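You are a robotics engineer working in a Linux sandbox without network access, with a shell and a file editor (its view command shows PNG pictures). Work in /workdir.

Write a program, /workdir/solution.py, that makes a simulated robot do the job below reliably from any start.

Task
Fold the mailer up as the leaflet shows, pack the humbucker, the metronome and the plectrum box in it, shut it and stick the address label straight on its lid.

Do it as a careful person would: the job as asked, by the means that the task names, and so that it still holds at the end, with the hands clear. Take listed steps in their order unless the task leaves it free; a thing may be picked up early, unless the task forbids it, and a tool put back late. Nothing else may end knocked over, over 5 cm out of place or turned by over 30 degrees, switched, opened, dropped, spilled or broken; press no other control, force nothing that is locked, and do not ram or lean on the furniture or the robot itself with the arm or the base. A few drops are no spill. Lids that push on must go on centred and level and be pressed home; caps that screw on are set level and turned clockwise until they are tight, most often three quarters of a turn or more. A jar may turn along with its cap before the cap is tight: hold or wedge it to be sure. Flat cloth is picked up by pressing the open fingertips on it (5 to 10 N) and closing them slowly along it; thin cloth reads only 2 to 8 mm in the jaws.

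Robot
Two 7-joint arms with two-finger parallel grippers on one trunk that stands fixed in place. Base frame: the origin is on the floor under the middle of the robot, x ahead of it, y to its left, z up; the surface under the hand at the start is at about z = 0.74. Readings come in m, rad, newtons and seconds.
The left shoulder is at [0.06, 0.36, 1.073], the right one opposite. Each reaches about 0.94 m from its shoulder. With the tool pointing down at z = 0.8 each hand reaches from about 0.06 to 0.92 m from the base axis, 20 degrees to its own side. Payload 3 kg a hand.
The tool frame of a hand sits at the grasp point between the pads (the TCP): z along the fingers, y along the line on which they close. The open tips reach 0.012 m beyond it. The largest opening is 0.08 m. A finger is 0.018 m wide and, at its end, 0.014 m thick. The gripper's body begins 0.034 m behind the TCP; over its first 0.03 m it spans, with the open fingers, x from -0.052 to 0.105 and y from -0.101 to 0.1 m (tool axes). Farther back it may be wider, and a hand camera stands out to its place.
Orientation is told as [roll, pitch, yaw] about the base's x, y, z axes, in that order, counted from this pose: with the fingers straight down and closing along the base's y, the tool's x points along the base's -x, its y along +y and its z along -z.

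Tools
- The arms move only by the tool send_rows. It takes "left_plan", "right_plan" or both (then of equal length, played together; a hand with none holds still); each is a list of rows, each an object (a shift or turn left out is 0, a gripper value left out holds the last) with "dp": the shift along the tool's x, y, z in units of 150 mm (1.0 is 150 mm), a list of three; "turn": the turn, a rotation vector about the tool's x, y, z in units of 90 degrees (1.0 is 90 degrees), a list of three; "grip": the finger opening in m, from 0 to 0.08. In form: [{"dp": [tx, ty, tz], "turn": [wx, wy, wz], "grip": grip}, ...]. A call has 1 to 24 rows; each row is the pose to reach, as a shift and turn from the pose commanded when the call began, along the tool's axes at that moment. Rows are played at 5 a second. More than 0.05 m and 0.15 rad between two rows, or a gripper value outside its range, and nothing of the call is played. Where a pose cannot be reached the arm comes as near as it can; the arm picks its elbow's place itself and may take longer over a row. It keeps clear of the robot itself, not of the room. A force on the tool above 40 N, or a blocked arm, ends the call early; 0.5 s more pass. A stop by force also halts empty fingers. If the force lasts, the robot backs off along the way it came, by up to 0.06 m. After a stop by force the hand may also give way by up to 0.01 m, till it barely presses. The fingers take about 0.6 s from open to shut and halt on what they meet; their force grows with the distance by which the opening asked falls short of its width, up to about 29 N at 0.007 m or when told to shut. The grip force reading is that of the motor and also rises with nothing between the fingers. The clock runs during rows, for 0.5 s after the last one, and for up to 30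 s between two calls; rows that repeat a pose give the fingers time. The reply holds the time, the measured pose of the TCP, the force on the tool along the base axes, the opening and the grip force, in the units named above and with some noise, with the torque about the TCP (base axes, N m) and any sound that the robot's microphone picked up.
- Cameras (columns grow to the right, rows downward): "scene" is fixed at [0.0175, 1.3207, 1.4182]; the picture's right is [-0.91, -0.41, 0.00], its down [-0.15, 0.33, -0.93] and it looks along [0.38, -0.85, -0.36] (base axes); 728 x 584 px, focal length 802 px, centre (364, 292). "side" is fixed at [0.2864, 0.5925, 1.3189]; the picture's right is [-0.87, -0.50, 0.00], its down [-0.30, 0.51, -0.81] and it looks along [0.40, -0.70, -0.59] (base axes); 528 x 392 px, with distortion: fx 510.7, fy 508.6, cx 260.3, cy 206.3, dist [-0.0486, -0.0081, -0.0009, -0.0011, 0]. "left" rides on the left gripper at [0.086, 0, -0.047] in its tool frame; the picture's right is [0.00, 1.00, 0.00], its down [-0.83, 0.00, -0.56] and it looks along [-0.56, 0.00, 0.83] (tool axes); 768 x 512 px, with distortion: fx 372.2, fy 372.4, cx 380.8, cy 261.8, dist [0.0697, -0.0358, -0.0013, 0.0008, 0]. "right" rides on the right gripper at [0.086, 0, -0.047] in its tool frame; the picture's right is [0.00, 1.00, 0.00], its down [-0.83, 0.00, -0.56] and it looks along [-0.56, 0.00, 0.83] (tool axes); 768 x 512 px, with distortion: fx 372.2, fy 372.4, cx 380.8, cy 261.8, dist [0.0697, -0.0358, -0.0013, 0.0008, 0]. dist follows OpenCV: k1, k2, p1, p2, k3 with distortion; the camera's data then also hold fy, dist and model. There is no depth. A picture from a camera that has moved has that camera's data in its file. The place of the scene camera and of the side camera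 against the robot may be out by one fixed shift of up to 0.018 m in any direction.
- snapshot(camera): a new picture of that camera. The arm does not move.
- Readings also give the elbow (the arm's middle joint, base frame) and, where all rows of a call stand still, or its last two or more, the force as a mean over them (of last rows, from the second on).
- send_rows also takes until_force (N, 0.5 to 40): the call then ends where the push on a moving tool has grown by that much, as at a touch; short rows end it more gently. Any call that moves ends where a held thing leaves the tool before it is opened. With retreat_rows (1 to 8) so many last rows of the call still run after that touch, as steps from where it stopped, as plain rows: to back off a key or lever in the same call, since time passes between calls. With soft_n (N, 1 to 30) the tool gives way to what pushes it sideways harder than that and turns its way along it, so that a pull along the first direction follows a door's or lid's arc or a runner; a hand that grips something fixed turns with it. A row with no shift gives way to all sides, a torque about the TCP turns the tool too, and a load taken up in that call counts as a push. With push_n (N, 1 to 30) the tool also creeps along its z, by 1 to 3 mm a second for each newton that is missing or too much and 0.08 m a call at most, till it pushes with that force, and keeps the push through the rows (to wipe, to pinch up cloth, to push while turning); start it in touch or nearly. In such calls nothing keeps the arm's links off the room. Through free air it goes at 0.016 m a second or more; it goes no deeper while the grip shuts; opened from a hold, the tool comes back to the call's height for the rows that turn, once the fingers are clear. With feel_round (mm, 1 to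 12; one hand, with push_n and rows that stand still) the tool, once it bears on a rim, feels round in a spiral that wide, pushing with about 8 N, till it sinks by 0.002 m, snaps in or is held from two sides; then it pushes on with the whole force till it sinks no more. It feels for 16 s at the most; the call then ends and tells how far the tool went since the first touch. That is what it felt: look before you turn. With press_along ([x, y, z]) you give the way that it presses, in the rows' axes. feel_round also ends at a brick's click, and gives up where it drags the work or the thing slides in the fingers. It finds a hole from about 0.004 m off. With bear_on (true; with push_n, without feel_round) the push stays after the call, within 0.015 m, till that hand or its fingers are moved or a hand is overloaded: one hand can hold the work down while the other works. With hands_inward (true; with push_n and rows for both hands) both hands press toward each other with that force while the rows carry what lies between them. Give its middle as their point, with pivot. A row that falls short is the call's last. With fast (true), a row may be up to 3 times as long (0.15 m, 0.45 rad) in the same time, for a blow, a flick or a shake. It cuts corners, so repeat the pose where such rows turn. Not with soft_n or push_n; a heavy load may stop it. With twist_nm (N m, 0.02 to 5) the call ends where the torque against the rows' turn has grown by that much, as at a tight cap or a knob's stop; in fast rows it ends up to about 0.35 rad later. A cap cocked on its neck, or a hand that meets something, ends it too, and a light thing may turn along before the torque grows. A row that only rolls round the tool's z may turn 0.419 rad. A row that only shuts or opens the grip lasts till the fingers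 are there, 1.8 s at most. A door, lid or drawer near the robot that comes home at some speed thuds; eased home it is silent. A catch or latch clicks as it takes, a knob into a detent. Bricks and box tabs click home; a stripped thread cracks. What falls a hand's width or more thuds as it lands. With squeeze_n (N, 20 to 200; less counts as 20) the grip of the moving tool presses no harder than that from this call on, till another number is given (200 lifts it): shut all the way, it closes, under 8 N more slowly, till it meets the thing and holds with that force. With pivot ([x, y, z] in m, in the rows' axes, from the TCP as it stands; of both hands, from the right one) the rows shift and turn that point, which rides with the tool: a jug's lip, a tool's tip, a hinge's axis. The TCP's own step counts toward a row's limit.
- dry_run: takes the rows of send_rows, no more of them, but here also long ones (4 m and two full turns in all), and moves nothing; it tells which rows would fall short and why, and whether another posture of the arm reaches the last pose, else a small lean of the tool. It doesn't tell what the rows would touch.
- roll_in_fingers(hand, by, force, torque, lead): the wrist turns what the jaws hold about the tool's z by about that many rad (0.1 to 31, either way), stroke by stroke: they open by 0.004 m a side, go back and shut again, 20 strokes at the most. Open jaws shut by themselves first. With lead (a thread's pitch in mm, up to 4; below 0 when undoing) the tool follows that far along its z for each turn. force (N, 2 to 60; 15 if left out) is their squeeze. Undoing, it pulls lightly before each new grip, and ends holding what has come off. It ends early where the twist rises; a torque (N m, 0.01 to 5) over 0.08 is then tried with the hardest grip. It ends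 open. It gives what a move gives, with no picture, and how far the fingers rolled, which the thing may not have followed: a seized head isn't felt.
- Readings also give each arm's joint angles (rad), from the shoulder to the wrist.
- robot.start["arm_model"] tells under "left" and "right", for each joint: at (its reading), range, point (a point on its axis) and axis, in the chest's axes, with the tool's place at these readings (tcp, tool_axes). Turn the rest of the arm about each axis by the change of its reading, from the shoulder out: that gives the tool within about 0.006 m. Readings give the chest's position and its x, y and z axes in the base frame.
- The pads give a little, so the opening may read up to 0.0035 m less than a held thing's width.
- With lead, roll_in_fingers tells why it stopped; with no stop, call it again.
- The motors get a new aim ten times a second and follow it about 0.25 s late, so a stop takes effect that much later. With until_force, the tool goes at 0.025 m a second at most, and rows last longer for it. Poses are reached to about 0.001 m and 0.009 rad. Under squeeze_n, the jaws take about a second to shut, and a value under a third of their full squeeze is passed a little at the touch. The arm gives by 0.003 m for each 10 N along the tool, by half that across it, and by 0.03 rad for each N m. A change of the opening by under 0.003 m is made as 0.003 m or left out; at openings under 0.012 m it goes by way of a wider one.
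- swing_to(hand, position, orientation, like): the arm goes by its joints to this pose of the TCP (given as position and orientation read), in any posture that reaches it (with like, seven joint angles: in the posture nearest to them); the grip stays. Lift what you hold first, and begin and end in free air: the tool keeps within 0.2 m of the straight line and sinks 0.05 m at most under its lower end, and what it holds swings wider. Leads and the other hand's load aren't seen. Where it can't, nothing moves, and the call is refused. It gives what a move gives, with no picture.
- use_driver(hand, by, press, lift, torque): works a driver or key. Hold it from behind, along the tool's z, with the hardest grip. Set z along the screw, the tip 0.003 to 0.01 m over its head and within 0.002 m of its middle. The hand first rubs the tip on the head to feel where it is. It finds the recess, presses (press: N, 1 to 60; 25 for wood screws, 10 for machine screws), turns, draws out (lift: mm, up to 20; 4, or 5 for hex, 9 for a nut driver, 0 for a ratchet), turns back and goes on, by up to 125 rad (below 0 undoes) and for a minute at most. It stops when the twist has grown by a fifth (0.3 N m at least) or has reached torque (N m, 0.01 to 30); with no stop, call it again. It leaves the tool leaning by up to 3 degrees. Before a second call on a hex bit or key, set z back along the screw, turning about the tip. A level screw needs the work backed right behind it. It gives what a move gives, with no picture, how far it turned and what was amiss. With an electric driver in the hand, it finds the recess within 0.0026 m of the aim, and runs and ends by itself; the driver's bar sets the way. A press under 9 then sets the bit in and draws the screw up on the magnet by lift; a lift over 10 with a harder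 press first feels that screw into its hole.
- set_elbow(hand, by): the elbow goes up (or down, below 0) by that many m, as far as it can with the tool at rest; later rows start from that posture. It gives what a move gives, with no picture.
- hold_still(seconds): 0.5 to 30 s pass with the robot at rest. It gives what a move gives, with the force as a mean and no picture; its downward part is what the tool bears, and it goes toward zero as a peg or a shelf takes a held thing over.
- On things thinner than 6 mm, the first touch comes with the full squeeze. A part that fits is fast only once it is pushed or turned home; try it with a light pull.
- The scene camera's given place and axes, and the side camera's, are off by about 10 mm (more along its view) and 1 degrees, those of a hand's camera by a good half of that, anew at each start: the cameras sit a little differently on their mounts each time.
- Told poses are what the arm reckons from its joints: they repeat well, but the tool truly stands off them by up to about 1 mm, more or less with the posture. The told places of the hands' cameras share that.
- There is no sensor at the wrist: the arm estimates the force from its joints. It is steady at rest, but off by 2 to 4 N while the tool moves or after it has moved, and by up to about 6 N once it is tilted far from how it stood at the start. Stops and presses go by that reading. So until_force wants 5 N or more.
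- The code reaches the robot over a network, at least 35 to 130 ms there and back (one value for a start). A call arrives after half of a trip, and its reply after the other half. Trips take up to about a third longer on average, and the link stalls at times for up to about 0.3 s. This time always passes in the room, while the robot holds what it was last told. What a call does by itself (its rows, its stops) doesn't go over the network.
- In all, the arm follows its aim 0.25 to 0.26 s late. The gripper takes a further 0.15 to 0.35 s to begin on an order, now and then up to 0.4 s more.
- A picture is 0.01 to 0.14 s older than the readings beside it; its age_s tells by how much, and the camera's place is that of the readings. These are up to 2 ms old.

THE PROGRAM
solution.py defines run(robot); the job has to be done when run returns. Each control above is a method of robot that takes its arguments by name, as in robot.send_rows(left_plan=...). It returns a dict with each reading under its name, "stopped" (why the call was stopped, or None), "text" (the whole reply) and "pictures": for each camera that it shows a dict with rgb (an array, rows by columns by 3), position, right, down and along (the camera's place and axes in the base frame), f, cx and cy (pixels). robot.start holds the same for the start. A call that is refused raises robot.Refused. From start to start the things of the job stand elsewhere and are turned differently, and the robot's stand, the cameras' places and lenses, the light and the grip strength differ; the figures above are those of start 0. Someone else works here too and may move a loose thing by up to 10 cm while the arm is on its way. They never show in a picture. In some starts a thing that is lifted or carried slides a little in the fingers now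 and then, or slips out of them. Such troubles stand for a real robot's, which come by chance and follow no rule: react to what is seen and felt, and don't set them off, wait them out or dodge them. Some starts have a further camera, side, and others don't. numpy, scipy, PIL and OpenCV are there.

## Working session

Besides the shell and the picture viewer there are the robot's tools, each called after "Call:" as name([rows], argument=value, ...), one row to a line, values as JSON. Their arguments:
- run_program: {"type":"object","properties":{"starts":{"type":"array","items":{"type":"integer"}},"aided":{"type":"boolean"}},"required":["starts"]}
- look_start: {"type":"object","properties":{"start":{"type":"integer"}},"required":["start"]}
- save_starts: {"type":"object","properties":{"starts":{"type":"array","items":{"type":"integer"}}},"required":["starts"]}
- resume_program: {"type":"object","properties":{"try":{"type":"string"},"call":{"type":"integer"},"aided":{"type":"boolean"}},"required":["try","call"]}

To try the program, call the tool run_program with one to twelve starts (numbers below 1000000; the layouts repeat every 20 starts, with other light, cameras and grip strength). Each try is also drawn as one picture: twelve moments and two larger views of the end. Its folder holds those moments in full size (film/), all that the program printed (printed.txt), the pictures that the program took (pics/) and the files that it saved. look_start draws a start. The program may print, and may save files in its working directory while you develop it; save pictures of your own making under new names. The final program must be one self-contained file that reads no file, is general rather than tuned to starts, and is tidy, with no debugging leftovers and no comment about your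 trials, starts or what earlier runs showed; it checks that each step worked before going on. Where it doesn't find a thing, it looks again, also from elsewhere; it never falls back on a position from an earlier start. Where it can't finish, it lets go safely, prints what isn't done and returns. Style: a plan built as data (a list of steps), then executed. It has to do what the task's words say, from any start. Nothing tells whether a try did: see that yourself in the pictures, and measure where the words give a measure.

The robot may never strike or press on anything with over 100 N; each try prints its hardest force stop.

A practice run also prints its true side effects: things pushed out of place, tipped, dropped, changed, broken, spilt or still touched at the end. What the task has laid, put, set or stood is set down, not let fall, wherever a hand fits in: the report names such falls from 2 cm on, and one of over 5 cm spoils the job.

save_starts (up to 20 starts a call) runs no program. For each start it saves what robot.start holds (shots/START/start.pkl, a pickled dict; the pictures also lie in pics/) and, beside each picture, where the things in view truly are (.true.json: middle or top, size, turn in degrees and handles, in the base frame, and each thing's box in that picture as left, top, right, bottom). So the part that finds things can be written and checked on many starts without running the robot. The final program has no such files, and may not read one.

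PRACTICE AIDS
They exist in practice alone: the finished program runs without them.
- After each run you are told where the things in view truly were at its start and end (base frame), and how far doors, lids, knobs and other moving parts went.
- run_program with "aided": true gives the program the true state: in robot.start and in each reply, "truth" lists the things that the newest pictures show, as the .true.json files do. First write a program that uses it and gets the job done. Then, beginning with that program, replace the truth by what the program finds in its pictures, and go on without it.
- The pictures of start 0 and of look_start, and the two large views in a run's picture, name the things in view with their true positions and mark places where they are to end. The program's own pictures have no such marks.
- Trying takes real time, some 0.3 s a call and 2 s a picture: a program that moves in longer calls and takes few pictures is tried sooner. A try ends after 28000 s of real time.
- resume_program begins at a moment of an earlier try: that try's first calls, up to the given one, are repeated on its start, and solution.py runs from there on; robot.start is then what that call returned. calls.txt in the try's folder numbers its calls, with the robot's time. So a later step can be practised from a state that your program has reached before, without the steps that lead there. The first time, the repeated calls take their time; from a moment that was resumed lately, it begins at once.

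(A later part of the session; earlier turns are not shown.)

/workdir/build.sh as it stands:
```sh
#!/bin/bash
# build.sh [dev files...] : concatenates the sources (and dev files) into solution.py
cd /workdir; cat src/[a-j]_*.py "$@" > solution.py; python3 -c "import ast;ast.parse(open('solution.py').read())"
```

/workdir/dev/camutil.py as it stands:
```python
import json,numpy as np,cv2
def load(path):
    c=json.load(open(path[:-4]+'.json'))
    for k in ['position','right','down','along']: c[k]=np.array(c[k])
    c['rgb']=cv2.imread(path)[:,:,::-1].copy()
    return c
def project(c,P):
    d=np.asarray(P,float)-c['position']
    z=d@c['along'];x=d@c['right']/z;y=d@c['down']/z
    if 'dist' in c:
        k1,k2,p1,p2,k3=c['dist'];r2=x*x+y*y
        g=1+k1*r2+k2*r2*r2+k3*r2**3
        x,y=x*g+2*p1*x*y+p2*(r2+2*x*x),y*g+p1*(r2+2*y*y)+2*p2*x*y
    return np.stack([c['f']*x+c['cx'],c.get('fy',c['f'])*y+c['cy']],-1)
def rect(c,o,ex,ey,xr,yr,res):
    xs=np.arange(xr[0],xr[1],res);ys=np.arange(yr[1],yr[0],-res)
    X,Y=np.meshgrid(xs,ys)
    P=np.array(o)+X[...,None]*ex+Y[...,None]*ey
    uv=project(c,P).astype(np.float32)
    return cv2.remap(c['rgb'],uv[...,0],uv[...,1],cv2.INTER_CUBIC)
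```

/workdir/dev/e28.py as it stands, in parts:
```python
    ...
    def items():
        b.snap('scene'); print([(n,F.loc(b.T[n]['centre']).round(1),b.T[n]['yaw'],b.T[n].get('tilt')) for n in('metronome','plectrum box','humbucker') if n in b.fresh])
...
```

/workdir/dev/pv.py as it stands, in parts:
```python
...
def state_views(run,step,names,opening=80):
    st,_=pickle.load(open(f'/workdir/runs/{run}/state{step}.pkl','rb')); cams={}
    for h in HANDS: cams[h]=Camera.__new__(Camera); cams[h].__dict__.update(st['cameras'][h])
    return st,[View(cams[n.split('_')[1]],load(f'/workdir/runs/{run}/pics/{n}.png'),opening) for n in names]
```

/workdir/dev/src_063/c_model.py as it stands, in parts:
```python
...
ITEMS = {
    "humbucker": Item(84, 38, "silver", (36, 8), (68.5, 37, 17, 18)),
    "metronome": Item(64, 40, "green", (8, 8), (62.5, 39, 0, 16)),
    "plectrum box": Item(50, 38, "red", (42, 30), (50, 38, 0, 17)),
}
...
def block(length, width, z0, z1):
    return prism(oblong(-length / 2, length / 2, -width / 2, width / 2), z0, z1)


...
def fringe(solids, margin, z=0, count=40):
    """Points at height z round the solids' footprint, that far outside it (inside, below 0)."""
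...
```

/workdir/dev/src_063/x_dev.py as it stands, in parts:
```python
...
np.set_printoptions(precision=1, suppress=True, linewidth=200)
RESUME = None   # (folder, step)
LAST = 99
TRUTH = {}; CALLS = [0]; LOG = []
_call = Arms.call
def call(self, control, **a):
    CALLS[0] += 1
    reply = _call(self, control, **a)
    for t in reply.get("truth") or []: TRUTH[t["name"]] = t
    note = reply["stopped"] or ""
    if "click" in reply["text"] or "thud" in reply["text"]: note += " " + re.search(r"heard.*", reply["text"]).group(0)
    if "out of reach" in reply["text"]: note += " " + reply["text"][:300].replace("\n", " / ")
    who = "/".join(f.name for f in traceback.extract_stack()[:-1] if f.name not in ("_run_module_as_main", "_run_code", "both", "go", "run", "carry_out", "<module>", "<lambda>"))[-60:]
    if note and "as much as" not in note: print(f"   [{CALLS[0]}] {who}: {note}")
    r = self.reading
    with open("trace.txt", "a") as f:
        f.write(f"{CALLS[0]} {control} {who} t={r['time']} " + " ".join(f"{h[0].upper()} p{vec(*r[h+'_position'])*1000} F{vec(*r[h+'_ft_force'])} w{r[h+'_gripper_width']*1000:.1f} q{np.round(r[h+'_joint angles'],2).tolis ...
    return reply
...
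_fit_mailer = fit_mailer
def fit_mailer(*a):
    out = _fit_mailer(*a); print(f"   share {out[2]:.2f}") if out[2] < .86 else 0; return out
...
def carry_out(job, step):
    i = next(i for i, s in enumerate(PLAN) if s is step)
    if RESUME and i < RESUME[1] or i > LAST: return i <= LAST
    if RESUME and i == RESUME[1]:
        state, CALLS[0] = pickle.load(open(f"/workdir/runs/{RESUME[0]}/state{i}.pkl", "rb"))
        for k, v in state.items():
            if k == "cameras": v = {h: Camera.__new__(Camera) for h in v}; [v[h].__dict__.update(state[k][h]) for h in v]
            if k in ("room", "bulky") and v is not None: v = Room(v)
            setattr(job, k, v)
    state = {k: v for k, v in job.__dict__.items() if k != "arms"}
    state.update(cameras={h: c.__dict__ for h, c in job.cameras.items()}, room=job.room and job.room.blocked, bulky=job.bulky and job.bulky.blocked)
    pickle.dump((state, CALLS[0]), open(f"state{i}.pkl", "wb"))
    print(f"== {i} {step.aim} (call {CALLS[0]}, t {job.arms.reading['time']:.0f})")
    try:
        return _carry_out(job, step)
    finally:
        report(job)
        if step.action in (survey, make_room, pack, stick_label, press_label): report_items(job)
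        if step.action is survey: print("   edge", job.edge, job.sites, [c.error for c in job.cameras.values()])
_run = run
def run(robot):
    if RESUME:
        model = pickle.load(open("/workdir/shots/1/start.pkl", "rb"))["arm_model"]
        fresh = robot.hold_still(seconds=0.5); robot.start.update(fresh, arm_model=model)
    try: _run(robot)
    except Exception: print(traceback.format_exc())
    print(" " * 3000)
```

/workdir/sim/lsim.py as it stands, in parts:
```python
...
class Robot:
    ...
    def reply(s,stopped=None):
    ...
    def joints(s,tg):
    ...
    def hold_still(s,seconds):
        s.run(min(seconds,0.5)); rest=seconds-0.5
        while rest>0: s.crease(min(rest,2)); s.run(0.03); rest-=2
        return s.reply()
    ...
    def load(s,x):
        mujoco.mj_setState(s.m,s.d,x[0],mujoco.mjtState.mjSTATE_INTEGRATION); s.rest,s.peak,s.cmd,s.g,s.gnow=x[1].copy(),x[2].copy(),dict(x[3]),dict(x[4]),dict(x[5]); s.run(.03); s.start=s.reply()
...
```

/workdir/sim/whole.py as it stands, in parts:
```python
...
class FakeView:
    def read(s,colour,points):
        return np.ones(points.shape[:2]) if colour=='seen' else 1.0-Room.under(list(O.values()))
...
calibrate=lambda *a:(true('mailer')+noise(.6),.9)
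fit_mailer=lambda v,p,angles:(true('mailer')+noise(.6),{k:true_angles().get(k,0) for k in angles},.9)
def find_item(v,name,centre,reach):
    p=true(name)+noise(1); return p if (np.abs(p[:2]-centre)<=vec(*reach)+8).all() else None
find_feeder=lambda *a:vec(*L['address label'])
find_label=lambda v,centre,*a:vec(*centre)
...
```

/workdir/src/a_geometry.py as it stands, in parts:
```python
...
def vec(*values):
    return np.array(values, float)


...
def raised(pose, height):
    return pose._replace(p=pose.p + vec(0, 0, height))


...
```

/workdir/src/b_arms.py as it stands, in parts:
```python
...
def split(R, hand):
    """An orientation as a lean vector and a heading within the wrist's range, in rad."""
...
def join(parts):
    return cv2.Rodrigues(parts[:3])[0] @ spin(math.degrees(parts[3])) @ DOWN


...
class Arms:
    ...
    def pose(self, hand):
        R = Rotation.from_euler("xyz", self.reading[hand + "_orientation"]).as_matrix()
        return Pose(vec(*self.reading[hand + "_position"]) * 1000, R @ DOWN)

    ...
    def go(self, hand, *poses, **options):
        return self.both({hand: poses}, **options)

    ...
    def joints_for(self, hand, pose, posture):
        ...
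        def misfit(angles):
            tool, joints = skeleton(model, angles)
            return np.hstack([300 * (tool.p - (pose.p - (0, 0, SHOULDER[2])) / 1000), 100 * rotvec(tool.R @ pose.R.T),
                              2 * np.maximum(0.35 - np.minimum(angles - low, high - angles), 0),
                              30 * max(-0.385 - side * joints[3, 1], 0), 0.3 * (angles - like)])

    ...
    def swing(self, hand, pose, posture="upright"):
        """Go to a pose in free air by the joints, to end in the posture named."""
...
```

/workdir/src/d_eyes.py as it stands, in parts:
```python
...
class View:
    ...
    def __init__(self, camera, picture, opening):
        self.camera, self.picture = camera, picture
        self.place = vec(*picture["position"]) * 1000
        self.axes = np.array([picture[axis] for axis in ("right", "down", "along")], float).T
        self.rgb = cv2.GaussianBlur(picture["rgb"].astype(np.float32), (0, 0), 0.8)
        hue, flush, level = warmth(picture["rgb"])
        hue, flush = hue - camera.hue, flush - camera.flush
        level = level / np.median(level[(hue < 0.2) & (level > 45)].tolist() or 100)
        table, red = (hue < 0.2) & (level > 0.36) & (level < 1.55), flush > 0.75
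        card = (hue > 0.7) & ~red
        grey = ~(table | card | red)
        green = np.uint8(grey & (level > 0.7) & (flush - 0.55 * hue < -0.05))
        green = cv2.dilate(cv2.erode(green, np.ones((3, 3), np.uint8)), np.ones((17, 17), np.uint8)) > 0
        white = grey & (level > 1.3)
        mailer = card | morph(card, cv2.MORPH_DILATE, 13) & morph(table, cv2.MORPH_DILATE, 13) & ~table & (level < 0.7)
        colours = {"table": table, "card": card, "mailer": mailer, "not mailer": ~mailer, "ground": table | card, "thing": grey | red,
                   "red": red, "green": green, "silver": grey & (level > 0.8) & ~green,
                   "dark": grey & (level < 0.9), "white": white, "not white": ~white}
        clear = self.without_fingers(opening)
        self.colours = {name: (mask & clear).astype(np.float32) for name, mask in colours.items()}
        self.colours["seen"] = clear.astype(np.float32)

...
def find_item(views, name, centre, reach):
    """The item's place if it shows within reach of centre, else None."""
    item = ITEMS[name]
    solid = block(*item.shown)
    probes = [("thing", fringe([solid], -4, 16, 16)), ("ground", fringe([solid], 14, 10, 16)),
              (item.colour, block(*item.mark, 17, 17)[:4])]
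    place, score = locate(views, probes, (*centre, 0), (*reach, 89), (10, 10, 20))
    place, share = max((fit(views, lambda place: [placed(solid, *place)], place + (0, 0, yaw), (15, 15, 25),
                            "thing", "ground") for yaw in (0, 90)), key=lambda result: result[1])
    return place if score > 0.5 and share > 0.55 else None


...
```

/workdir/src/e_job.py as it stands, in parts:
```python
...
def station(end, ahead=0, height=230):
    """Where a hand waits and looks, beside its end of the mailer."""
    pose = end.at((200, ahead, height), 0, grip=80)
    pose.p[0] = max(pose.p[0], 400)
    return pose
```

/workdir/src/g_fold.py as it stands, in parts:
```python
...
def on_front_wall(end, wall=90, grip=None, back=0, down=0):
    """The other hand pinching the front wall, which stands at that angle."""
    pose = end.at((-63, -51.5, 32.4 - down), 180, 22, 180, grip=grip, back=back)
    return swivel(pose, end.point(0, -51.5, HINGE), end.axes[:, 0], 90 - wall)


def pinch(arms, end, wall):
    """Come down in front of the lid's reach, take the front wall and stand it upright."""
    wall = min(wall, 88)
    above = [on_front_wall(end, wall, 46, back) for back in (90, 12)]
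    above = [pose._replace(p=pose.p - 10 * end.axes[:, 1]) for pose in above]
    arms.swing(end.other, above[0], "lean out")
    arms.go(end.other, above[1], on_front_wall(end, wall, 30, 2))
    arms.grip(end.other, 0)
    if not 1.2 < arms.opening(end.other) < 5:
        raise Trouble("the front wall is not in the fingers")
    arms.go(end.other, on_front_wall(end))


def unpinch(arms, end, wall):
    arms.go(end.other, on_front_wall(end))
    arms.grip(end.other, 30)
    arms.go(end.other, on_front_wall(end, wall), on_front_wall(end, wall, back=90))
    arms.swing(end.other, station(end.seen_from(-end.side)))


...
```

View /workdir/v/a.png

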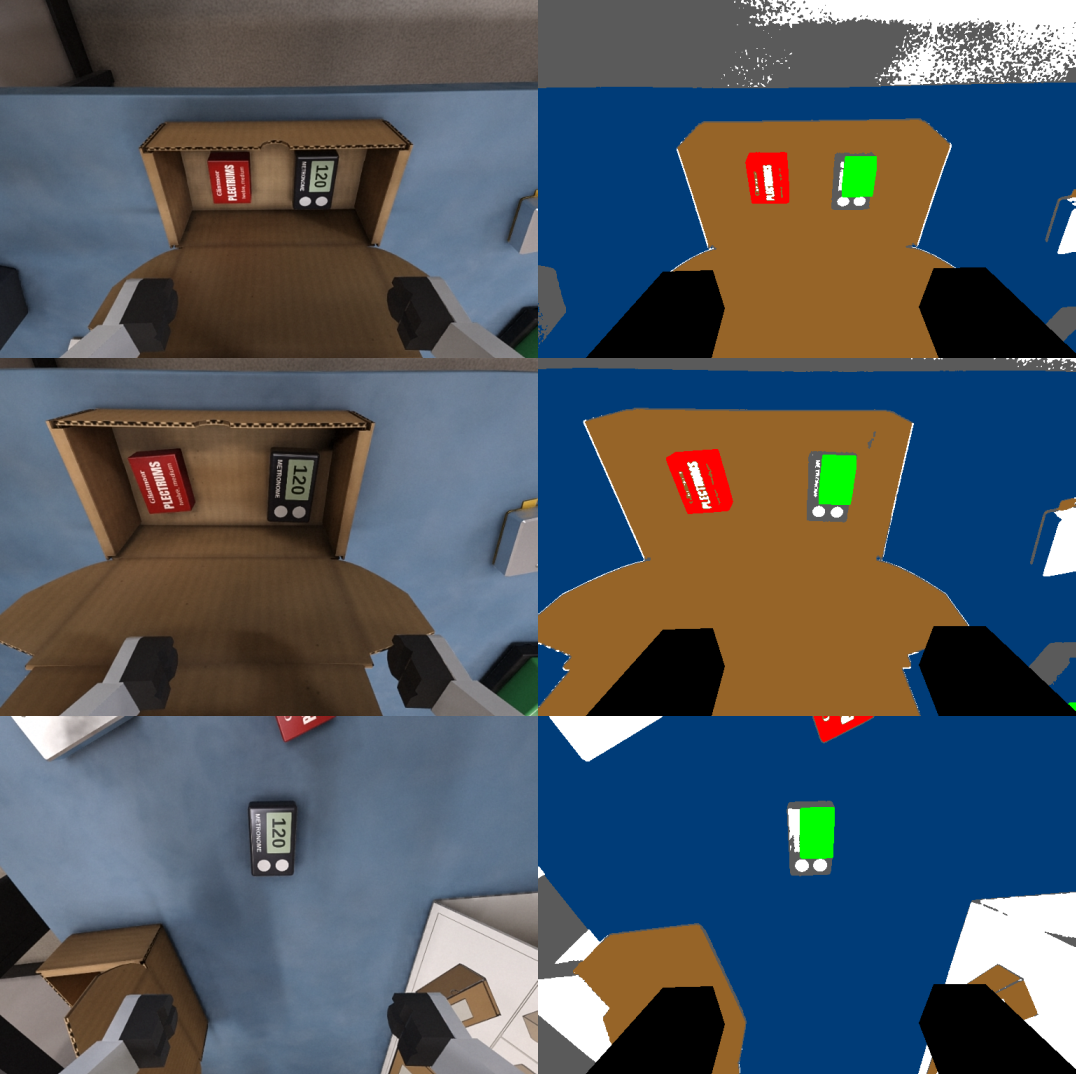

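```bash
cd /workdir; cat > dev/ed.py <<'E'
def sub(f,a,b,n=1):
    p=f'/workdir/src/{f}.py'; s=open(p).read(); assert s.count(a)>=1,(f,a); open(p,'w').write(s.replace(a,b) if n==0 else s.replace(a,b,n))
def between(f,a,b,new):
    p=f'/workdir/src/{f}.py'; s=open(p).read(); i=s.index(a); j=s.index(b,i+1) if b else len(s); open(p,'w').write(s[:i]+new+s[j:])
E
python3 - <<'E'
exec(open('dev/ed.py').read())
sub('d_eyes','''              (item.colour, block(*item.mark, 17, 17)[:4])]
''','''              (item.colour, block(*item.mark, 17, 17)[:4])]
    if item.colour != "green":
        probes.append(("not green", fringe([solid], -12, 17, 12)))
''')
sub('d_eyes','"red": red, "green": green,','"red": red, "green": green, "not green": ~green,')
between('x_dev','RESUME = None','TRUTH = {}','''CANDIDATES = []   # (folder, step)
RESUME = None
LAST = 99
''')
sub('x_dev','def fit_mailer(*a):','def fit_mailer(*a):')
between('x_dev','def run(robot):','    try: _run','''def run(robot):
    global RESUME
    if robot.start["time"] > 1:
        def off(c):
            n = pickle.load(open(f"/workdir/runs/{c[0]}/state{c[1]}.pkl", "rb"))[1]
            line = next(l for l in open(f"/workdir/runs/{c[0]}/trace.txt") if l.startswith(f"{n} "))
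            return abs(float(re.search(r"t=([\\d.]+)", line).group(1)) - robot.start["time"])
        RESUME = min(CANDIDATES, key=off); print("resuming", RESUME, off(RESUME))
        model = pickle.load(open("/workdir/shots/1/start.pkl", "rb"))["arm_model"]
        fresh = robot.hold_still(seconds=0.5); robot.start.update(fresh, arm_model=model)
''')
sub('x_dev','''            setattr(job, k, v)
''','''            setattr(job, k, v)
        CALLS[0] += 1
        if RESUME == ("063_start1", 10): job.packed.discard("humbucker"); job.items["humbucker"] = vec(589.8, 349.7, 15.7)
''')
sub('x_dev','CANDIDATES = []','CANDIDATES = [("063_start1", 10), ("063_start5", 5)]')
sub('x_dev','''reply["text"][:300].replace("\\n", " / ")''','''" / ".join(l for l in reply["text"].split("\\n") if "reach" in l)[:400]''')
E
./build.sh src/x_dev.py; cat > /tmp/t.py <<'E'
exec(open('/workdir/dev/pv.py').read())
st,V=state_views('063_start1',10,['331_left','339_left','300_left','318_left'])
for v in V: print([find_item([v],n,(600,200),(200,260)) for n in ITEMS])
E
python3 /tmp/t.py; sed -i 's/fit_mailer=lambda v,p,angles:/fit_mailer=lambda v,p,angles,c:/; s/^find_feeder=/lies_at=lambda *a:True\nfind_feeder=/' sim/whole.py; (timeout 1500 python3 sim/whole.py 1 > /tmp/whole1.txt 2>&1 &); sleep 100; cat /tmp/whole1.txt
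```

```text
[None, array([531.79,  99.22,   0.1 ]), array([526.05,  16.16,  -0.06])]
[None, array([532.75, 113.91,  -2.46]), array([528.55,   2.78,   5.68])]
[None, array([709.51, 239.85,  82.21]), None]
[array([589.28, 349.74,  15.29]), None, array([739.93, 340.31, -75.06])]
== 0 find the things
Traceback (most recent call last):
  File "/workdir/sim/whole.py", line 72, in <module>
    world(int(sys.argv[1])); job=Job(r); record(); play(job,0,int(sys.argv[2]) if len(sys.argv)>2 else 99); print(job.sites); pickle.dump({k:np.vstack(v) for k,v in SWEPT.items()},open(f'/tmp/swept{N}.pkl','wb'))
                                                   ~~~~^^^^^^^^^^^^^^^^^^^^^^^^^^^^^^^^^^^^^^^^^^^^^^^^^^^
  File "/workdir/sim/whole.py", line 68, in play
    NOW[0]=step.aim; print('==',i,step.aim,flush=True); ok=carry_out(job,step); print('   ',ok,state(),flush=True); odd=[f'{k} {v}' for k,v in ODD.items() if not(0<v<1 and '+' in k) and 'wall top+' not in k]; odd and print('    !!','; '.join(odd)); ODD.clear()
                                                           ~~~~~~~~~^^^^^^^^^^
  File "<string>", line 1585, in carry_out
  File "<string>", line 792, in survey
  File "<string>", line 706, in views_from
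  File "<string>", line 272, in travel
KeyError: 'left_elbow'
```

```bash
cd /workdir; sed -n 111,251p sim/lsim.py | cut -c1-250
```

```text
            k=tuple(sorted((a.split('#')[0],b.split('#')[0])))
            if f[0]>0.02: s.hits[k]=max(s.hits.get(k,0),f[0])
        s.F=F
    def run(s,t):
        for _ in range(round(t/0.01)): s.tick()
    def pose(s,h): b=s.d.body(h); return b.xpos.copy(),b.xmat.reshape(3,3).copy()
    def truth(s):
        p,R=s.pose('base'); out=[{'name':'mailer','centre':[round(float(x),4) for x in p+R@[0,0,.0014]],'yaw':round(math.degrees(math.atan2(R[1,0],R[0,0])),1),'tilt':round(math.degrees(math.acos(min(1,R[2,2]))))}]
        for n,q in zip(s.names,s.q): out.append({'name':'mailer '+n,'now':math.degrees(s.d.qpos[q]),'centre':list(s.d.body(n).xipos.round(4))})
        for n in ITEMS:
            if n in s.gn: p,R=s.pose(n); out.append({'name':n,'centre':list(p),'yaw':math.degrees(math.atan2(R[1,0],R[0,0]))})
        return out
    def reply(s,stopped=None):
        click,s.click=s.click,False
        r={'stopped':stopped,'text':(stopped or '')+('\nheard: click' if click else ''),'time':s.d.time,'truth':s.truth(),'pictures':{'scene':None,'left':None,'right':None}}
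        for h in s.g:
            p,R=s.pose(h); r[h+'_position']=[round(float(x),4) for x in p]; r[h+'_orientation']=list(Rot.from_matrix(R@DOWN).as_euler('xyz'))
            r[h+'_ft_force']=[round(float(x),1) for x in s.F[h]]; r[h+'_gripper_width']=round(float(sum(s.d.joint(f'{h}_f{k}').qpos[0] for k in(1,-1))),4); r[h+'_joint angles']=[round(float(x),3) for x in s.J[h]]
        if s.watch:
            odd={k:round(v,1) for k,v in s.hits.items() if any(':' in x and x.split(':')[1][:3] not in('tip','roo') for x in k) or all(':' in x for x in k) or any(x[:3] in('fee','lea','ped','wal') for x in k)}
            if odd and s.watch is True: print('   !! t=%.1f'%s.d.time,odd)
            if callable(s.watch): s.watch(odd,s.arm)
        if s.watch is True and s.arm: print('   ?? t=%.1f'%s.d.time,s.arm)
        s.last=s.hits; s.hits={}; s.arm={}
        return r
    def glide(s,tg,t,until=None,F0=None):
        n=max(1,round(t/0.01)); c0=dict(s.cmd); w={h:Rot.from_matrix(c0[h][1].T@tg[h][1]).as_rotvec() for h in tg}
        s.joints(tg)
        for i in range(1,n+1):
            for h in tg:
                s.cmd[h]=(c0[h][0]+(tg[h][0]-c0[h][0])*i/n,c0[h][1]@Rot.from_rotvec(w[h]*i/n).as_matrix()); s.aim(h,*s.cmd[h])
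            s.tick()
            for h in tg:
                if until and np.linalg.norm(s.F[h]-F0[h])>until: return 'the force on the tool changed by as much as was asked'
            for h in s.g:
                if np.linalg.norm(s.F[h])>40: s.cmd[h]=s.pose(h); s.aim(h,*s.cmd[h]); return f'{h} force passed its limit {s.F[h]}'
    def joints(s,tg):
        for h in tg:
            q0=s.J[h]; q,e=kin.ik(h,q0,*tg[h]); s.J[h]=q; lo,hi=kin.M[h]['range'].T; P=kin.fk(h,q)[2]
            if e>2e-3: s.arm[h+' reach']=round(float(e),3)
            k=np.minimum(q-lo,hi-q)
            if k.min()<.1: s.arm[f'{h} q{k.argmin()+1}']=round(float(q[k.argmin()]),2)
            if h=='right' and P[:,1].min()<-.41: s.arm['elbow y']=min(s.arm.get('elbow y',0),round(float(P[:,1].min()),3))
        g=kin.skel(s.J['left'],s.J['right'])
        if g<.21: s.arm['apart']=min(s.arm.get('apart',1),round(float(g),3))
    def send_rows(s,left_plan=None,right_plan=None,until_force=None,**kw):
        plans={h:p for h,p in(('left',left_plan),('right',right_plan)) if p}; c0=dict(s.cmd); st=None; F0=dict(s.F)
        for i in range(len(next(iter(plans.values())))):
            tg={}; t=0.2
            for h,p in plans.items():
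                r=p[i]; tg[h]=(c0[h][0]+c0[h][1]@np.array(r.get('dp',[0,0,0]))*.15,c0[h][1]@Rot.from_rotvec(np.array(r.get('turn',[0,0,0]))*math.pi/2).as_matrix())
                dist=np.linalg.norm(tg[h][0]-s.cmd[h][0])
                if until_force: t=max(t,dist/0.025)
                if 'grip' in r:
                    if dist<1e-6: t=max(t,abs(r['grip']-s.gnow[h])/.13+.1)
                    s.g[h]=r['grip']
            st=s.glide(tg,t,until_force,F0)
            if st: break
        if 'push_n' in kw:
            for h in plans:
                ax=s.cmd[h][1]@np.array(kw.get('press_along',[0,0,1]))
                for _ in range(6): s.glide({h:(s.cmd[h][0]+ax*np.clip((kw['push_n']+s.F[h]@ax)/3500,-.003,.003),s.cmd[h][1])},.1); s.run(.06)
        s.run(0.25); return s.reply(st)
    def swing_to(s,hand,position,orientation,like=None):
        q0=s.J[hand]; q,e=kin.nearest(hand,q0 if like is None else like,np.array(position),Rot.from_euler('xyz',orientation).as_matrix()@DOWN)
        if e>1e-3: raise s.Refused('swing')
        for t in np.linspace(0,1,11)[1:]: s.J[hand]=q0+(q-q0)*t; s.glide({hand:kin.fk(hand,s.J[hand])[:2]},.15)
        s.run(.2); return s.reply()
    def hold_still(s,seconds):
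        s.run(min(seconds,0.5)); rest=seconds-0.5
        while rest>0: s.crease(min(rest,2)); s.run(0.03); rest-=2
        return s.reply()
    def snapshot(s,camera=None): return s.reply()
    def dry_run(s,**k): return {'text':'every row is in reach'}
    def save(s):
        st=np.zeros(mujoco.mj_stateSize(s.m,mujoco.mjtState.mjSTATE_INTEGRATION)); mujoco.mj_getState(s.m,s.d,st,mujoco.mjtState.mjSTATE_INTEGRATION)
        return st,s.rest.copy(),s.peak.copy(),dict(s.cmd),dict(s.g),dict(s.gnow)
    def load(s,x):
        mujoco.mj_setState(s.m,s.d,x[0],mujoco.mjtState.mjSTATE_INTEGRATION); s.rest,s.peak,s.cmd,s.g,s.gnow=x[1].copy(),x[2].copy(),dict(x[3]),dict(x[4]),dict(x[5]); s.run(.03); s.start=s.reply()
    def still(s,ang={},**hands):
        for n,a in ang.items(): s.d.qpos[s.q[s.names.index(n)]]=math.radians(a)
        for h,(p,R,g) in hands.items():
            a=s.m.joint(h).qposadr[0]; s.d.qpos[a:a+7]=[*p,*Rot.from_matrix(R).as_quat(scalar_first=True)]
            for k in(1,-1): s.d.qpos[s.m.joint(f'{h}_f{k}').qposadr[0]]=g/2
        mujoco.mj_kinematics(s.m,s.d)
    def hull(s,g):
        if not hasattr(s,'hulls'): s.hulls={}
        if g not in s.hulls:
            m=s.m; k=m.geom_dataid[g]
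            v=m.mesh_vert[m.mesh_vertadr[k]:][:m.mesh_vertnum[k]].astype(float) if k>=0 else np.array(box(-1,1,-1,1,-1,1))*m.geom_size[g]
            from scipy.spatial import ConvexHull
            c=ConvexHull(v); eq=c.equations[:,:3]; E=[v[x[i]]-v[x[(i+1)%3]] for j,x in enumerate(c.simplices) for i in range(3) if abs(eq[j]@eq[c.neighbors[j][(i+2)%3]])<.9999]
            def uniq(A):
                out=[]
                for a in A:
                    a=a/np.linalg.norm(a)
                    if all(abs(a@b)<.9995 for b in out): out.append(a)
                return np.array(out)
            s.hulls[g]=v,uniq(eq),uniq(E)
        v,N,E=s.hulls[g]; R=s.d.geom_xmat[g].reshape(3,3); return v@R.T+s.d.geom_xpos[g],N@R.T,E@R.T
    def gap(s,a,b,cap=30):
        """least separation (mm) between geoms whose names start with any of a and any of b"""
        best=(cap,'','')
        A=[(x,s.hull(i)) for i,x in enumerate(s.gn) if x.startswith(a)]; B=[(x,s.hull(i)) for i,x in enumerate(s.gn) if x.startswith(b)]
        lo=np.array([h[0].min(0) for _,h in B]); hi=np.array([h[0].max(0) for _,h in B])
        for x,(v,N,E) in A:
            near=np.maximum(lo-v.max(0),v.min(0)-hi).max(1)*1000
            for j in np.argsort(near):
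                if near[j]>=best[0]: break
                y,(w,M,G)=B[j]; C=np.cross(E[:,None],G[None]).reshape(-1,3); n=np.linalg.norm(C,axis=1); X=np.vstack([N,M,C[n>1e-3]/n[n>1e-3,None]])
                p,q=v@X.T,w@X.T; t=np.maximum(p.min(0)-q.max(0),q.min(0)-p.max(0)).max()*1000
                if t<best[0]: best=(round(float(t),1),x,y)
        return best
    def draw(s,tag='',views=((-70,25),(-90,0),(-90,89.9)),size=300,span=.36,at=None):
        m,d=s.m,s.d; c=s.pose('base')[0]+[0,0,.05] if at is None else np.array(at); ims=[]
        if not hasattr(s,'tris'):
            s.tris={}
                k=m.geom_dataid[g]
                if k>=0: s.tris[g]=m.mesh_vert[m.mesh_vertadr[k]:][:m.mesh_vertnum[k]][m.mesh_face[m.mesh_faceadr[k]:][:m.mesh_facenum[k]]]
        for az,el in views:
            a,e=math.radians(az-90),math.radians(el); f=np.array([math.cos(a)*math.cos(e),math.sin(a)*math.cos(e),math.sin(e)]); r=np.cross([0,0,1],f); r/=np.linalg.norm(r); B=np.array([r,np.cross(r,f),f])
            im=np.full((size,size,3),235,np.uint8); zb=np.full((size,size),-9.); wire=[]
            for g,t in s.tris.items():
                n=s.gn[g]; w=((t@d.geom_xmat[g].reshape(3,3).T+d.geom_xpos[g])-c)@B.T; p=w[...,:2]/span*size+size/2
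                if ':' in n and n.split(':')[1] in('wrist','body','box','rod','cam'): wire.append((cv2.convexHull(p.reshape(-1,2).astype(np.int32)),(200,0,0) if n[0]=='l' else(0,0,200))); continue
                col=np.array((220,90,60) if n.startswith('left:') else(60,60,220) if ':' in n else(80,160,80) if n in ITEMS else(90,200,230) if 'ear' in n or 'wing' in n else(110,160,205))
                for q,z in zip(p,w):
                    N=np.cross(z[1]-z[0],z[2]-z[0]); N/=np.linalg.norm(N)+1e-15
                    if N[2]>-1e-3: continue
                    x0,y0=np.clip(q.min(0).astype(int),0,size); x1,y1=np.clip(q.max(0).astype(int)+2,0,size)
                    if x1<=x0 or y1<=y0: continue
                    k=np.zeros((y1-y0,x1-x0),np.uint8); cv2.fillConvexPoly(k,np.round((q-[x0,y0])*16).astype(np.int32),1,shift=4)
                    Y,X=np.mgrid[y0:y1,x0:x1]; Z=np.clip(z[0,2]-(N[0]*(X-q[0,0])+N[1]*(Y-q[0,1]))*span/size/N[2],z[:,2].min(),z[:,2].max())
                    k=(k>0)&(Z>zb[y0:y1,x0:x1]); zb[y0:y1,x0:x1][k]=Z[k]; im[y0:y1,x0:x1][k]=col*(.55+.45*abs(N@[.35,.45,.82]))
            for hpts,col in wire: cv2.polylines(im,[hpts],True,col,1)
            ims.append(im)
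        im=np.vstack(ims); cv2.putText(im,tag,(3,14),0,.45,(0,0,0),1); s.shots.append(im)
    def sheet(s,path='/workdir/v/a.png',cols=6):
        sh=s.shots+[np.full_like(s.shots[0],255)]*(-len(s.shots)%min(cols,len(s.shots))); cols=min(cols,len(sh))
        cv2.imwrite(path,np.vstack([np.hstack(sh[i:i+cols]) for i in range(0,len(sh),cols)])); s.shots=[]
```

```bash
cd /workdir; sed -i "s/r\[h+'_joint angles'\]=\[round/r[h+'_elbow']=list(kin.fk(h,s.J[h])[2][3]); r[h+'_joint angles']=[round/" sim/lsim.py; sed -i "s/^find_feeder=/lies_at=lambda *a:True\nfind_feeder=/;" /dev/null; (timeout 560 python3 sim/whole.py 1 > /tmp/whole1.txt 2>&1 &); timeout 560 python3 sim/whole.py 5 > /tmp/whole5.txt 2>&1; sleep 5; cat /tmp/whole1.txt /tmp/whole5.txt | cut -c1-420
```

```text
== 0 find the things
    True t=20 [521. -18. -91.]  | [586. 333. 125.] [635. 217.  26.] [737. 342. 141.]
== 1 make room
    True t=64 [521. -18. -91.]  | [ 589.7  350.  -165. ] [710.  240.8 -97.4] [730.4 338.6 105.1]
== 2 lay out the blank
    True t=85 [525.1  38.5 -90.3]  | [ 589.7  350.  -165. ] [710.  240.8 -97.4] [730.4 338.6 105.1]
== 3 raise the back wall
    True t=109 [523.4  38.5 -90.2] bw26 | [ 589.7  350.  -165. ] [710.  240.8 -97.4] [730.4 338.6 105.1]
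== 4 fold the front wall
    True t=135 [523.9  38.5 -89.9] fw81 bw26 | [ 589.7  350.  -165. ] [710.  240.8 -97.4] [730.4 338.6 105.1]
    !! fold_front_wall apart 0.174
== 5 fold the back wall
    True t=162 [521.6  38.5 -90.6] fw81 bw81 l10 | [ 589.7  350.  -165. ] [710.  240.8 -97.4] [730.4 338.6 105.1]
== 6 fold and lock the left end
    True t=236 [522.   10.9 -89.6] fw85 bw85 l10 lfe89 lbe89 low90 lwt90 liw90 | [ 589.7  350.  -165. ] [710.  240.8 -97.4] [730.4 338.6 105.1]
    !! fold_back_ear left q5 2.82; square_up left:box+lid 3.5
== 7 fold and lock the right end
== 0 find the things
    True t=20 [ 435. -168.  -80.]  | [404. 271.  83.] [590. 141. 119.] [439. 181. -26.]
== 1 make room
    True t=61 [ 435. -168.  -80.]  | [380.4 290.  172.3] [700.5 219.8 150.2] [409.5 389.7  -7.6]
    !! put_down leads+left:tip-1 10.6
== 2 lay out the blank
    True t=103 [326.6  39.  -89.6]  | [380.4 290.  172.3] [700.5 219.8 150.2] [409.5 389.7  -7.6]
    !! move left q4 3.02; travel/swing left q4 2.96; travel/swing elbow y -0.424; move elbow y -0.416; move right q4 2.99; travel/swing right q4 2.96
== 3 raise the back wall
    True t=128 [325.   39.  -89.5] bw26 | [380.4 290.  172.3] [700.5 219.8 150.2] [409.5 389.7  -7.6]
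    !! raise_back_wall elbow y -0.422; raise_back_wall left q4 2.94; travel/swing elbow y -0.424
== 4 fold the front wall
    True t=155 [325.8  39.  -89.1] fw81 bw26 | [380.4 290.  172.3] [700.5 219.8 150.2] [409.5 389.7  -7.6]
    !! fold_front_wall/swing elbow y -0.424; fold_front_wall right q4 2.94; fold_front_wall apart 0.174; travel elbow y -0.424
== 5 fold the back wall
    True t=180 [322.9  39.  -89.9] fw81 bw81 l10 | [380.4 290.  172.3] [700.5 219.8 150.2] [409.5 389.7  -7.6]
    !! fold_back_wall/swing left q4 3.04; bear left q4 2.98; fold_back_wall elbow y -0.42; unbear left q4 3.03; travel left q4 2.95; travel/swing elbow y -0.424
== 6 fold and lock the left end
Trouble while trying to fold and lock the left end: right force passed its limit [-38.6 -25.7  94.1]
Trouble while trying to fold and lock the left end: right force passed its limit [-21.9   1.7  59.9]
Trouble while trying to fold and lock the left end: the front wall is not in the fingers
    False t=246 [232.9 -26.9 -90. ] fw82 bw77 l13 | [380.4 290.  172.3] [700.5 219.8 150.2] [409.5 389.7  -7.6]
    !! pinch/swing right:body+tuck flap 5.5; pinch/swing elbow y -0.437; pinch right:body+tuck flap 7.8; back_off right:body+tuck flap 2.8; back_off elbow y -0.581; back_off right q6 -0.58; back_off right reach 0.061; back_off right q7 -3.65; back_off/swing elbow y -0.564; travel/swing elbow y -0.424; back_off right q5 2.77; pinch/swing right q4 2.99; back_off right q4 2.96
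{'front': array([325.,  40., -90.]), 'left': array([500.,   5., -90.]), 'right': array([480., 120., -90.]), 'packing': array([510.,  60., -90.])}
sed: couldn't edit /dev/null: not a regular file
```

```bash
cd /workdir; python3 - <<'E'
exec(open('dev/ed.py').read())
sub('e_job','max(pose.p[0], 400)','max(pose.p[0], 450)')
sub('b_arms','30 * max(-0.385 - side * joints[3, 1], 0)','30 * np.maximum(-0.39 - side * joints[2:4, 1], 0)')
sub('g_fold','''    arms.swing(end.other, above[0], "lean out")
    arms.go(end.other, above[1], on_front_wall(end, wall, 30, 2))''','''    arms.swing(end.other, raised(above[0], 70), "lean out")
    arms.go(end.other, *above, on_front_wall(end, wall, 30, 2))''')
sub('g_fold','''on_front_wall(end, wall), on_front_wall(end, wall, back=90))''','''on_front_wall(end, wall), on_front_wall(end, wall, back=90),
            raised(on_front_wall(end, wall, back=90), 50))''')
E
timeout 560 python3 sim/whole.py 5 6 > /tmp/whole5.txt 2>&1; tail -n +16 /tmp/whole1.txt | cut -c1-420; tail -n +6 /tmp/whole5.txt | cut -c1-420
```

```text
    !! fold_back_ear left q5 2.82; square_up left:box+lid 3.5
== 7 fold and lock the right end
    True t=294 [520.5  59.7 -90.2] fw85 bw85 l10 lfe89 lbe89 low90 lwt90 liw90 rfe89 rbe89 row90 rwt90 riw90 | [ 589.7  350.  -165. ] [710.  240.8 -97.4] [730.4 338.6 105.1]
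    !! slide left:body+lid 1.0; fold_back_ear right q5 2.77; fold_back_ear apart 0.173
== 8 pack the metronome
    True t=321 [520.8  61.3 -90.5] fw85 bw85 l10 lfe89 lbe89 low90 lwt90 liw90 rfe89 rbe89 row90 rwt90 riw90 | [ 589.7  350.  -165. ] [525.2 102.8  -0.4] [730.4 338.6 105.1]
== 9 pack the plectrum box
    True t=347 [520.8  61.2 -90.5] fw85 bw85 l10 lfe89 lbe89 low90 lwt90 liw90 rfe89 rbe89 row90 rwt90 riw90 | [ 589.7  350.  -165. ] [525.2 102.8  -0.4] [521.6  20.8 179.5]
    !! pack apart 0.169; travel apart 0.179
== 10 pack the humbucker
    True t=376 [521.4  61.  -90.2] fw85 bw85 l10 lfe89 lbe89 low90 lwt90 liw90 rfe89 rbe89 row90 rwt90 riw90 | [524.9  60.5 179.9] [525.7 119.   -0.8] [ 522.5    3.  -178.9]
    !! spread left:box+tuck flap 1.1
== 11 fold the lid's left wing
    True t=402 [521.6  60.8 -89.9] fw85 bw85 l10 lfe89 lbe89 low90 lwt90 liw90 llw83 rfe89 rbe89 row90 rwt90 riw90 | [ 525.2   60.3 -179.8] [525.7 118.8  -0.5] [ 523.1    2.8 -178.7]
    !! fold_wing right:body+tuck flap 14.3; fold_wing/swing right:body+tuck flap 14.3
== 12 fold the lid's right wing
    True t=428 [520.6  60.8 -90. ] fw85 bw85 l10 lfe89 lbe89 low90 lwt90 liw90 llw83 rfe89 rbe89 row90 rwt90 riw90 rlw83 | [ 525.1   60.3 -180. ] [525.7 118.8  -0.7] [ 522.9    2.8 -178.8]
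    !! fold_wing left:body+tuck flap 14.1; fold_wing/swing left:body+tuck flap 14.2
== 13 shut the lid
    True t=480 [522.6  60.7 -89.3] fw85 bw90 l90 tf89 lfe89 lbe89 low90 lwt90 liw90 llw88 rfe89 rbe89 row90 rwt90 riw90 rlw88 | [ 527.    60.3 -179.2] [526.8 118.7   0.1] [ 525.6    2.9 -178. ]
== 14 lay the label on the lid
    True t=524 [522.6  60.7 -89.3] fw85 bw90 l92 tf87 lfe89 lbe89 low90 lwt90 liw90 llw88 rfe89 rbe89 row90 rwt90 riw90 rlw88 | [ 527.    60.3 -179.2] [526.8 118.7   0.1] [ 525.6    2.9 -178. ]
    !! peel_label/swing feeder+right:tip-1 42.5; lay_label/swing apart 0.082; lay_label apart 0.004
== 15 press the label on straight
    True t=549 [522.6  60.7 -89.3] fw85 bw90 l93 tf86 lfe89 lbe89 low90 lwt90 liw90 llw88 rfe89 rbe89 row90 rwt90 riw90 rlw88 | [ 527.    60.3 -179.2] [526.8 118.7   0.1] [ 525.6    2.9 -178. ]
    !! press_label apart 0.184
{'front': array([525.,  40., -90.]), 'left': array([520.,  10., -90.]), 'right': array([520., 120., -90.]), 'packing': array([520.,  60., -90.])}
== 2 lay out the blank
    True t=102 [326.7  38.9 -89.6]  | [380.4 290.  172.3] [700.5 219.8 150.2] [409.5 389.7  -7.6]
    !! move left q4 3.02; travel/swing left q4 2.97; move right q4 2.99; travel/swing right q4 2.95
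== 3 raise the back wall
    True t=127 [325.   38.9 -89.5] bw26 | [380.4 290.  172.3] [700.5 219.8 150.2] [409.5 389.7  -7.6]
    !! raise_back_wall left q4 2.94
== 4 fold the front wall
    True t=155 [325.9  38.9 -89.1] fw81 bw26 | [380.4 290.  172.3] [700.5 219.8 150.2] [409.5 389.7  -7.6]
    !! fold_front_wall right q4 2.94; fold_front_wall apart 0.174
== 5 fold the back wall
    True t=180 [322.9  38.9 -89.9] fw81 bw81 l10 | [380.4 290.  172.3] [700.5 219.8 150.2] [409.5 389.7  -7.6]
    !! fold_back_wall/swing left q4 3.04; bear left q4 2.98; unbear left q4 3.03; travel left q4 2.94
== 6 fold and lock the left end
    True t=258 [502.    5.7 -89.6] fw85 bw85 l10 lfe89 lbe89 low90 lwt90 liw90 | [380.4 290.  172.3] [700.5 219.8 150.2] [409.5 389.7  -7.6]
    !! pinch/swing elbow y -0.412; pinch/swing right q4 2.97; pinch right q4 2.96; fold_back_ear lid+right:body 1.8; fold_back_ear left q5 2.79; square_up left:box+lid 3.4; square_up left:wrist+tuck flap 1.9
{'front': array([325.,  40., -90.]), 'left': array([500.,   5., -90.]), 'right': array([480., 120., -90.]), 'packing': array([510.,  60., -90.])}
```

```bash
cd /workdir; cat dev/e36*.py dev/e37*.py | cut -c1-260; grep -n "def ori\|def R_of\|def tool\|def Rt" -A8 dev/base.py | head -40
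```

```text
def label_pose(L,v,z,lean,g=None,u=0,back=0,y=0):
    p=L.at((u,v,z),L.R(0,lean,-90),(0,y,12+back))
    return p if g is None else p+(g/1000,)
def run_(robot):
    b=Bot(robot); b.lenient=1
    b.to('left',[.5,.33,1.0]); b.to('right',[.45,-.2,1.0]); 
    L=Frame(V(.647,-.33,.74),rz(-109)); F=Frame(V(.537,.083,.74),rz(-90)); G=[L]
    def say(tag,cams=('right',)):
        for c in cams: b.snap(c)
        t=b.T['address label']; print(tag,G[0].loc(t['centre']).round(1),t['yaw'],t['tilt'],t['foot_top_z'],b.r['right_gripper_width'],(G[0].M.T@b.force('right')).round(1),(G[0].M.T@V(*b.r['right_ft_torque'])).round(2),L.loc(b.T['label feeder']['centre']).roun
    def arc(a,r=8,v0=-10,g=None,back=0,u=-31,dz=0): return label_pose(L,v0-r*math.cos(d2r(a)),75.5+dz+r*math.sin(d2r(a)),90-a,g,u,back=back)
    b.swing('right',*label_pose(L,-60,220,0,30))
    b.move(right=[arc(35,g=30,back=80)]); b.where('right')
    b.move(right=[arc(35)]); say('at'); b.where('right')
    b.grip('right',0); say('pinched')
    for a in (4,8,14,22):
        b.move(right=[swivel(arc(35),L.W(-13,0,76),L.M[:,1]*d2r(a))],step=0.002,astep=0.04); say(f'roll {a}')
    b.move(right=[swivel(arc(35,dz=10),L.W(-13,0,86),L.M[:,1]*d2r(22))],step=0.002,astep=0.04); say('up')
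    b.move(right=[arc(35,dz=30)],step=0.003,astep=0.04); say('up')
    b.move(right=[arc(35,dz=70)]); say('up'); G[0]=F
    S=Side(F,1)
    b.move(left=[F.at((-150,40,120),F.R(180,35,180))+(0.08,)]); b.where('left')
    def lay(h,g=None,back=0,dv=0): return label_pose(F,-15+dv,55.6+h,55,g,-14,back,y=0 if not g else ysign(F,F.R(0,55,-90),(0,0,-1))*g/2)
    b.move(right=[lay(90),lay(45)]); b.where('right'); say('over',('left',))
    for h in(30,24,18,14,12.5):
        b.move(right=[lay(h)],step=0.003); say(f'h {h}',('left',))
    b.move(right=[lay(13,8)]*3); say('open',('left','right'))
    for dv in(-5,-10,-16,-25,-50):
        b.move(right=[lay(13,8,dv=dv)],step=0.003); say(f'back {dv}',('left',))
    b.move(right=[lay(80,8,dv=-60)]); say('end',('left','right','side'))
def label_pose(L,v,z,lean,g=None,u=0,back=0,y=0):
    p=L.at((u,v,z),L.R(0,lean,-90),(0,y,12+back))
    return p if g is None else p+(g/1000,)
def run_(robot):
    b=Bot(robot); b.lenient=1
    F=Frame(V(.537,.083,.74),rz(-90)); G=[F]
    def say(tag,cams=('right',)):
        for c in cams: b.snap(c)
        t=b.T['address label']; print(tag,G[0].loc(t['centre']).round(1),t['yaw'],t['tilt'],t['foot_top_z'],b.r['right_gripper_width'],(G[0].M.T@b.force('right')).round(1),(G[0].M.T@b.force('left')).round(1),b.T['mailer']['centre'])
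    def lay(h,g=None,back=0,dv=0): return label_pose(F,-15+dv,55.6+h,55,g,-14,back,y=0 if not g else ysign(F,F.R(0,55,-90),(0,0,-1))*g/2)
    def press(u,v,z): return F.at((u,v,55.6+5+z),F.R(135,35,135))+(0,)
    b.move(left=[F.at((-200,80,160),F.R(160,30,160))+(0,)]); b.swing('left',*press(-90,90,80),fam='C')
    b.move(left=[press(-14,24,30),press(-14,24,8)]); say('above'); b.where('left')
    b.move(left=[press(-14,24,-3)],step=0.002); say('pressed',('right','side')); b.where('left')
    b.move(right=[lay(13,8)]*3); say('open')
    for dv in(-4,-8,-14,-25,-50):
        b.move(right=[lay(13,8,dv=dv)],step=0.003); say(f'back {dv}')
    b.move(right=[lay(80,8,dv=-60)]); say('end',('right','side'))
    b.move(left=[press(-14,24,30),press(-120,80,90)]); say('free',('right','side'))
```

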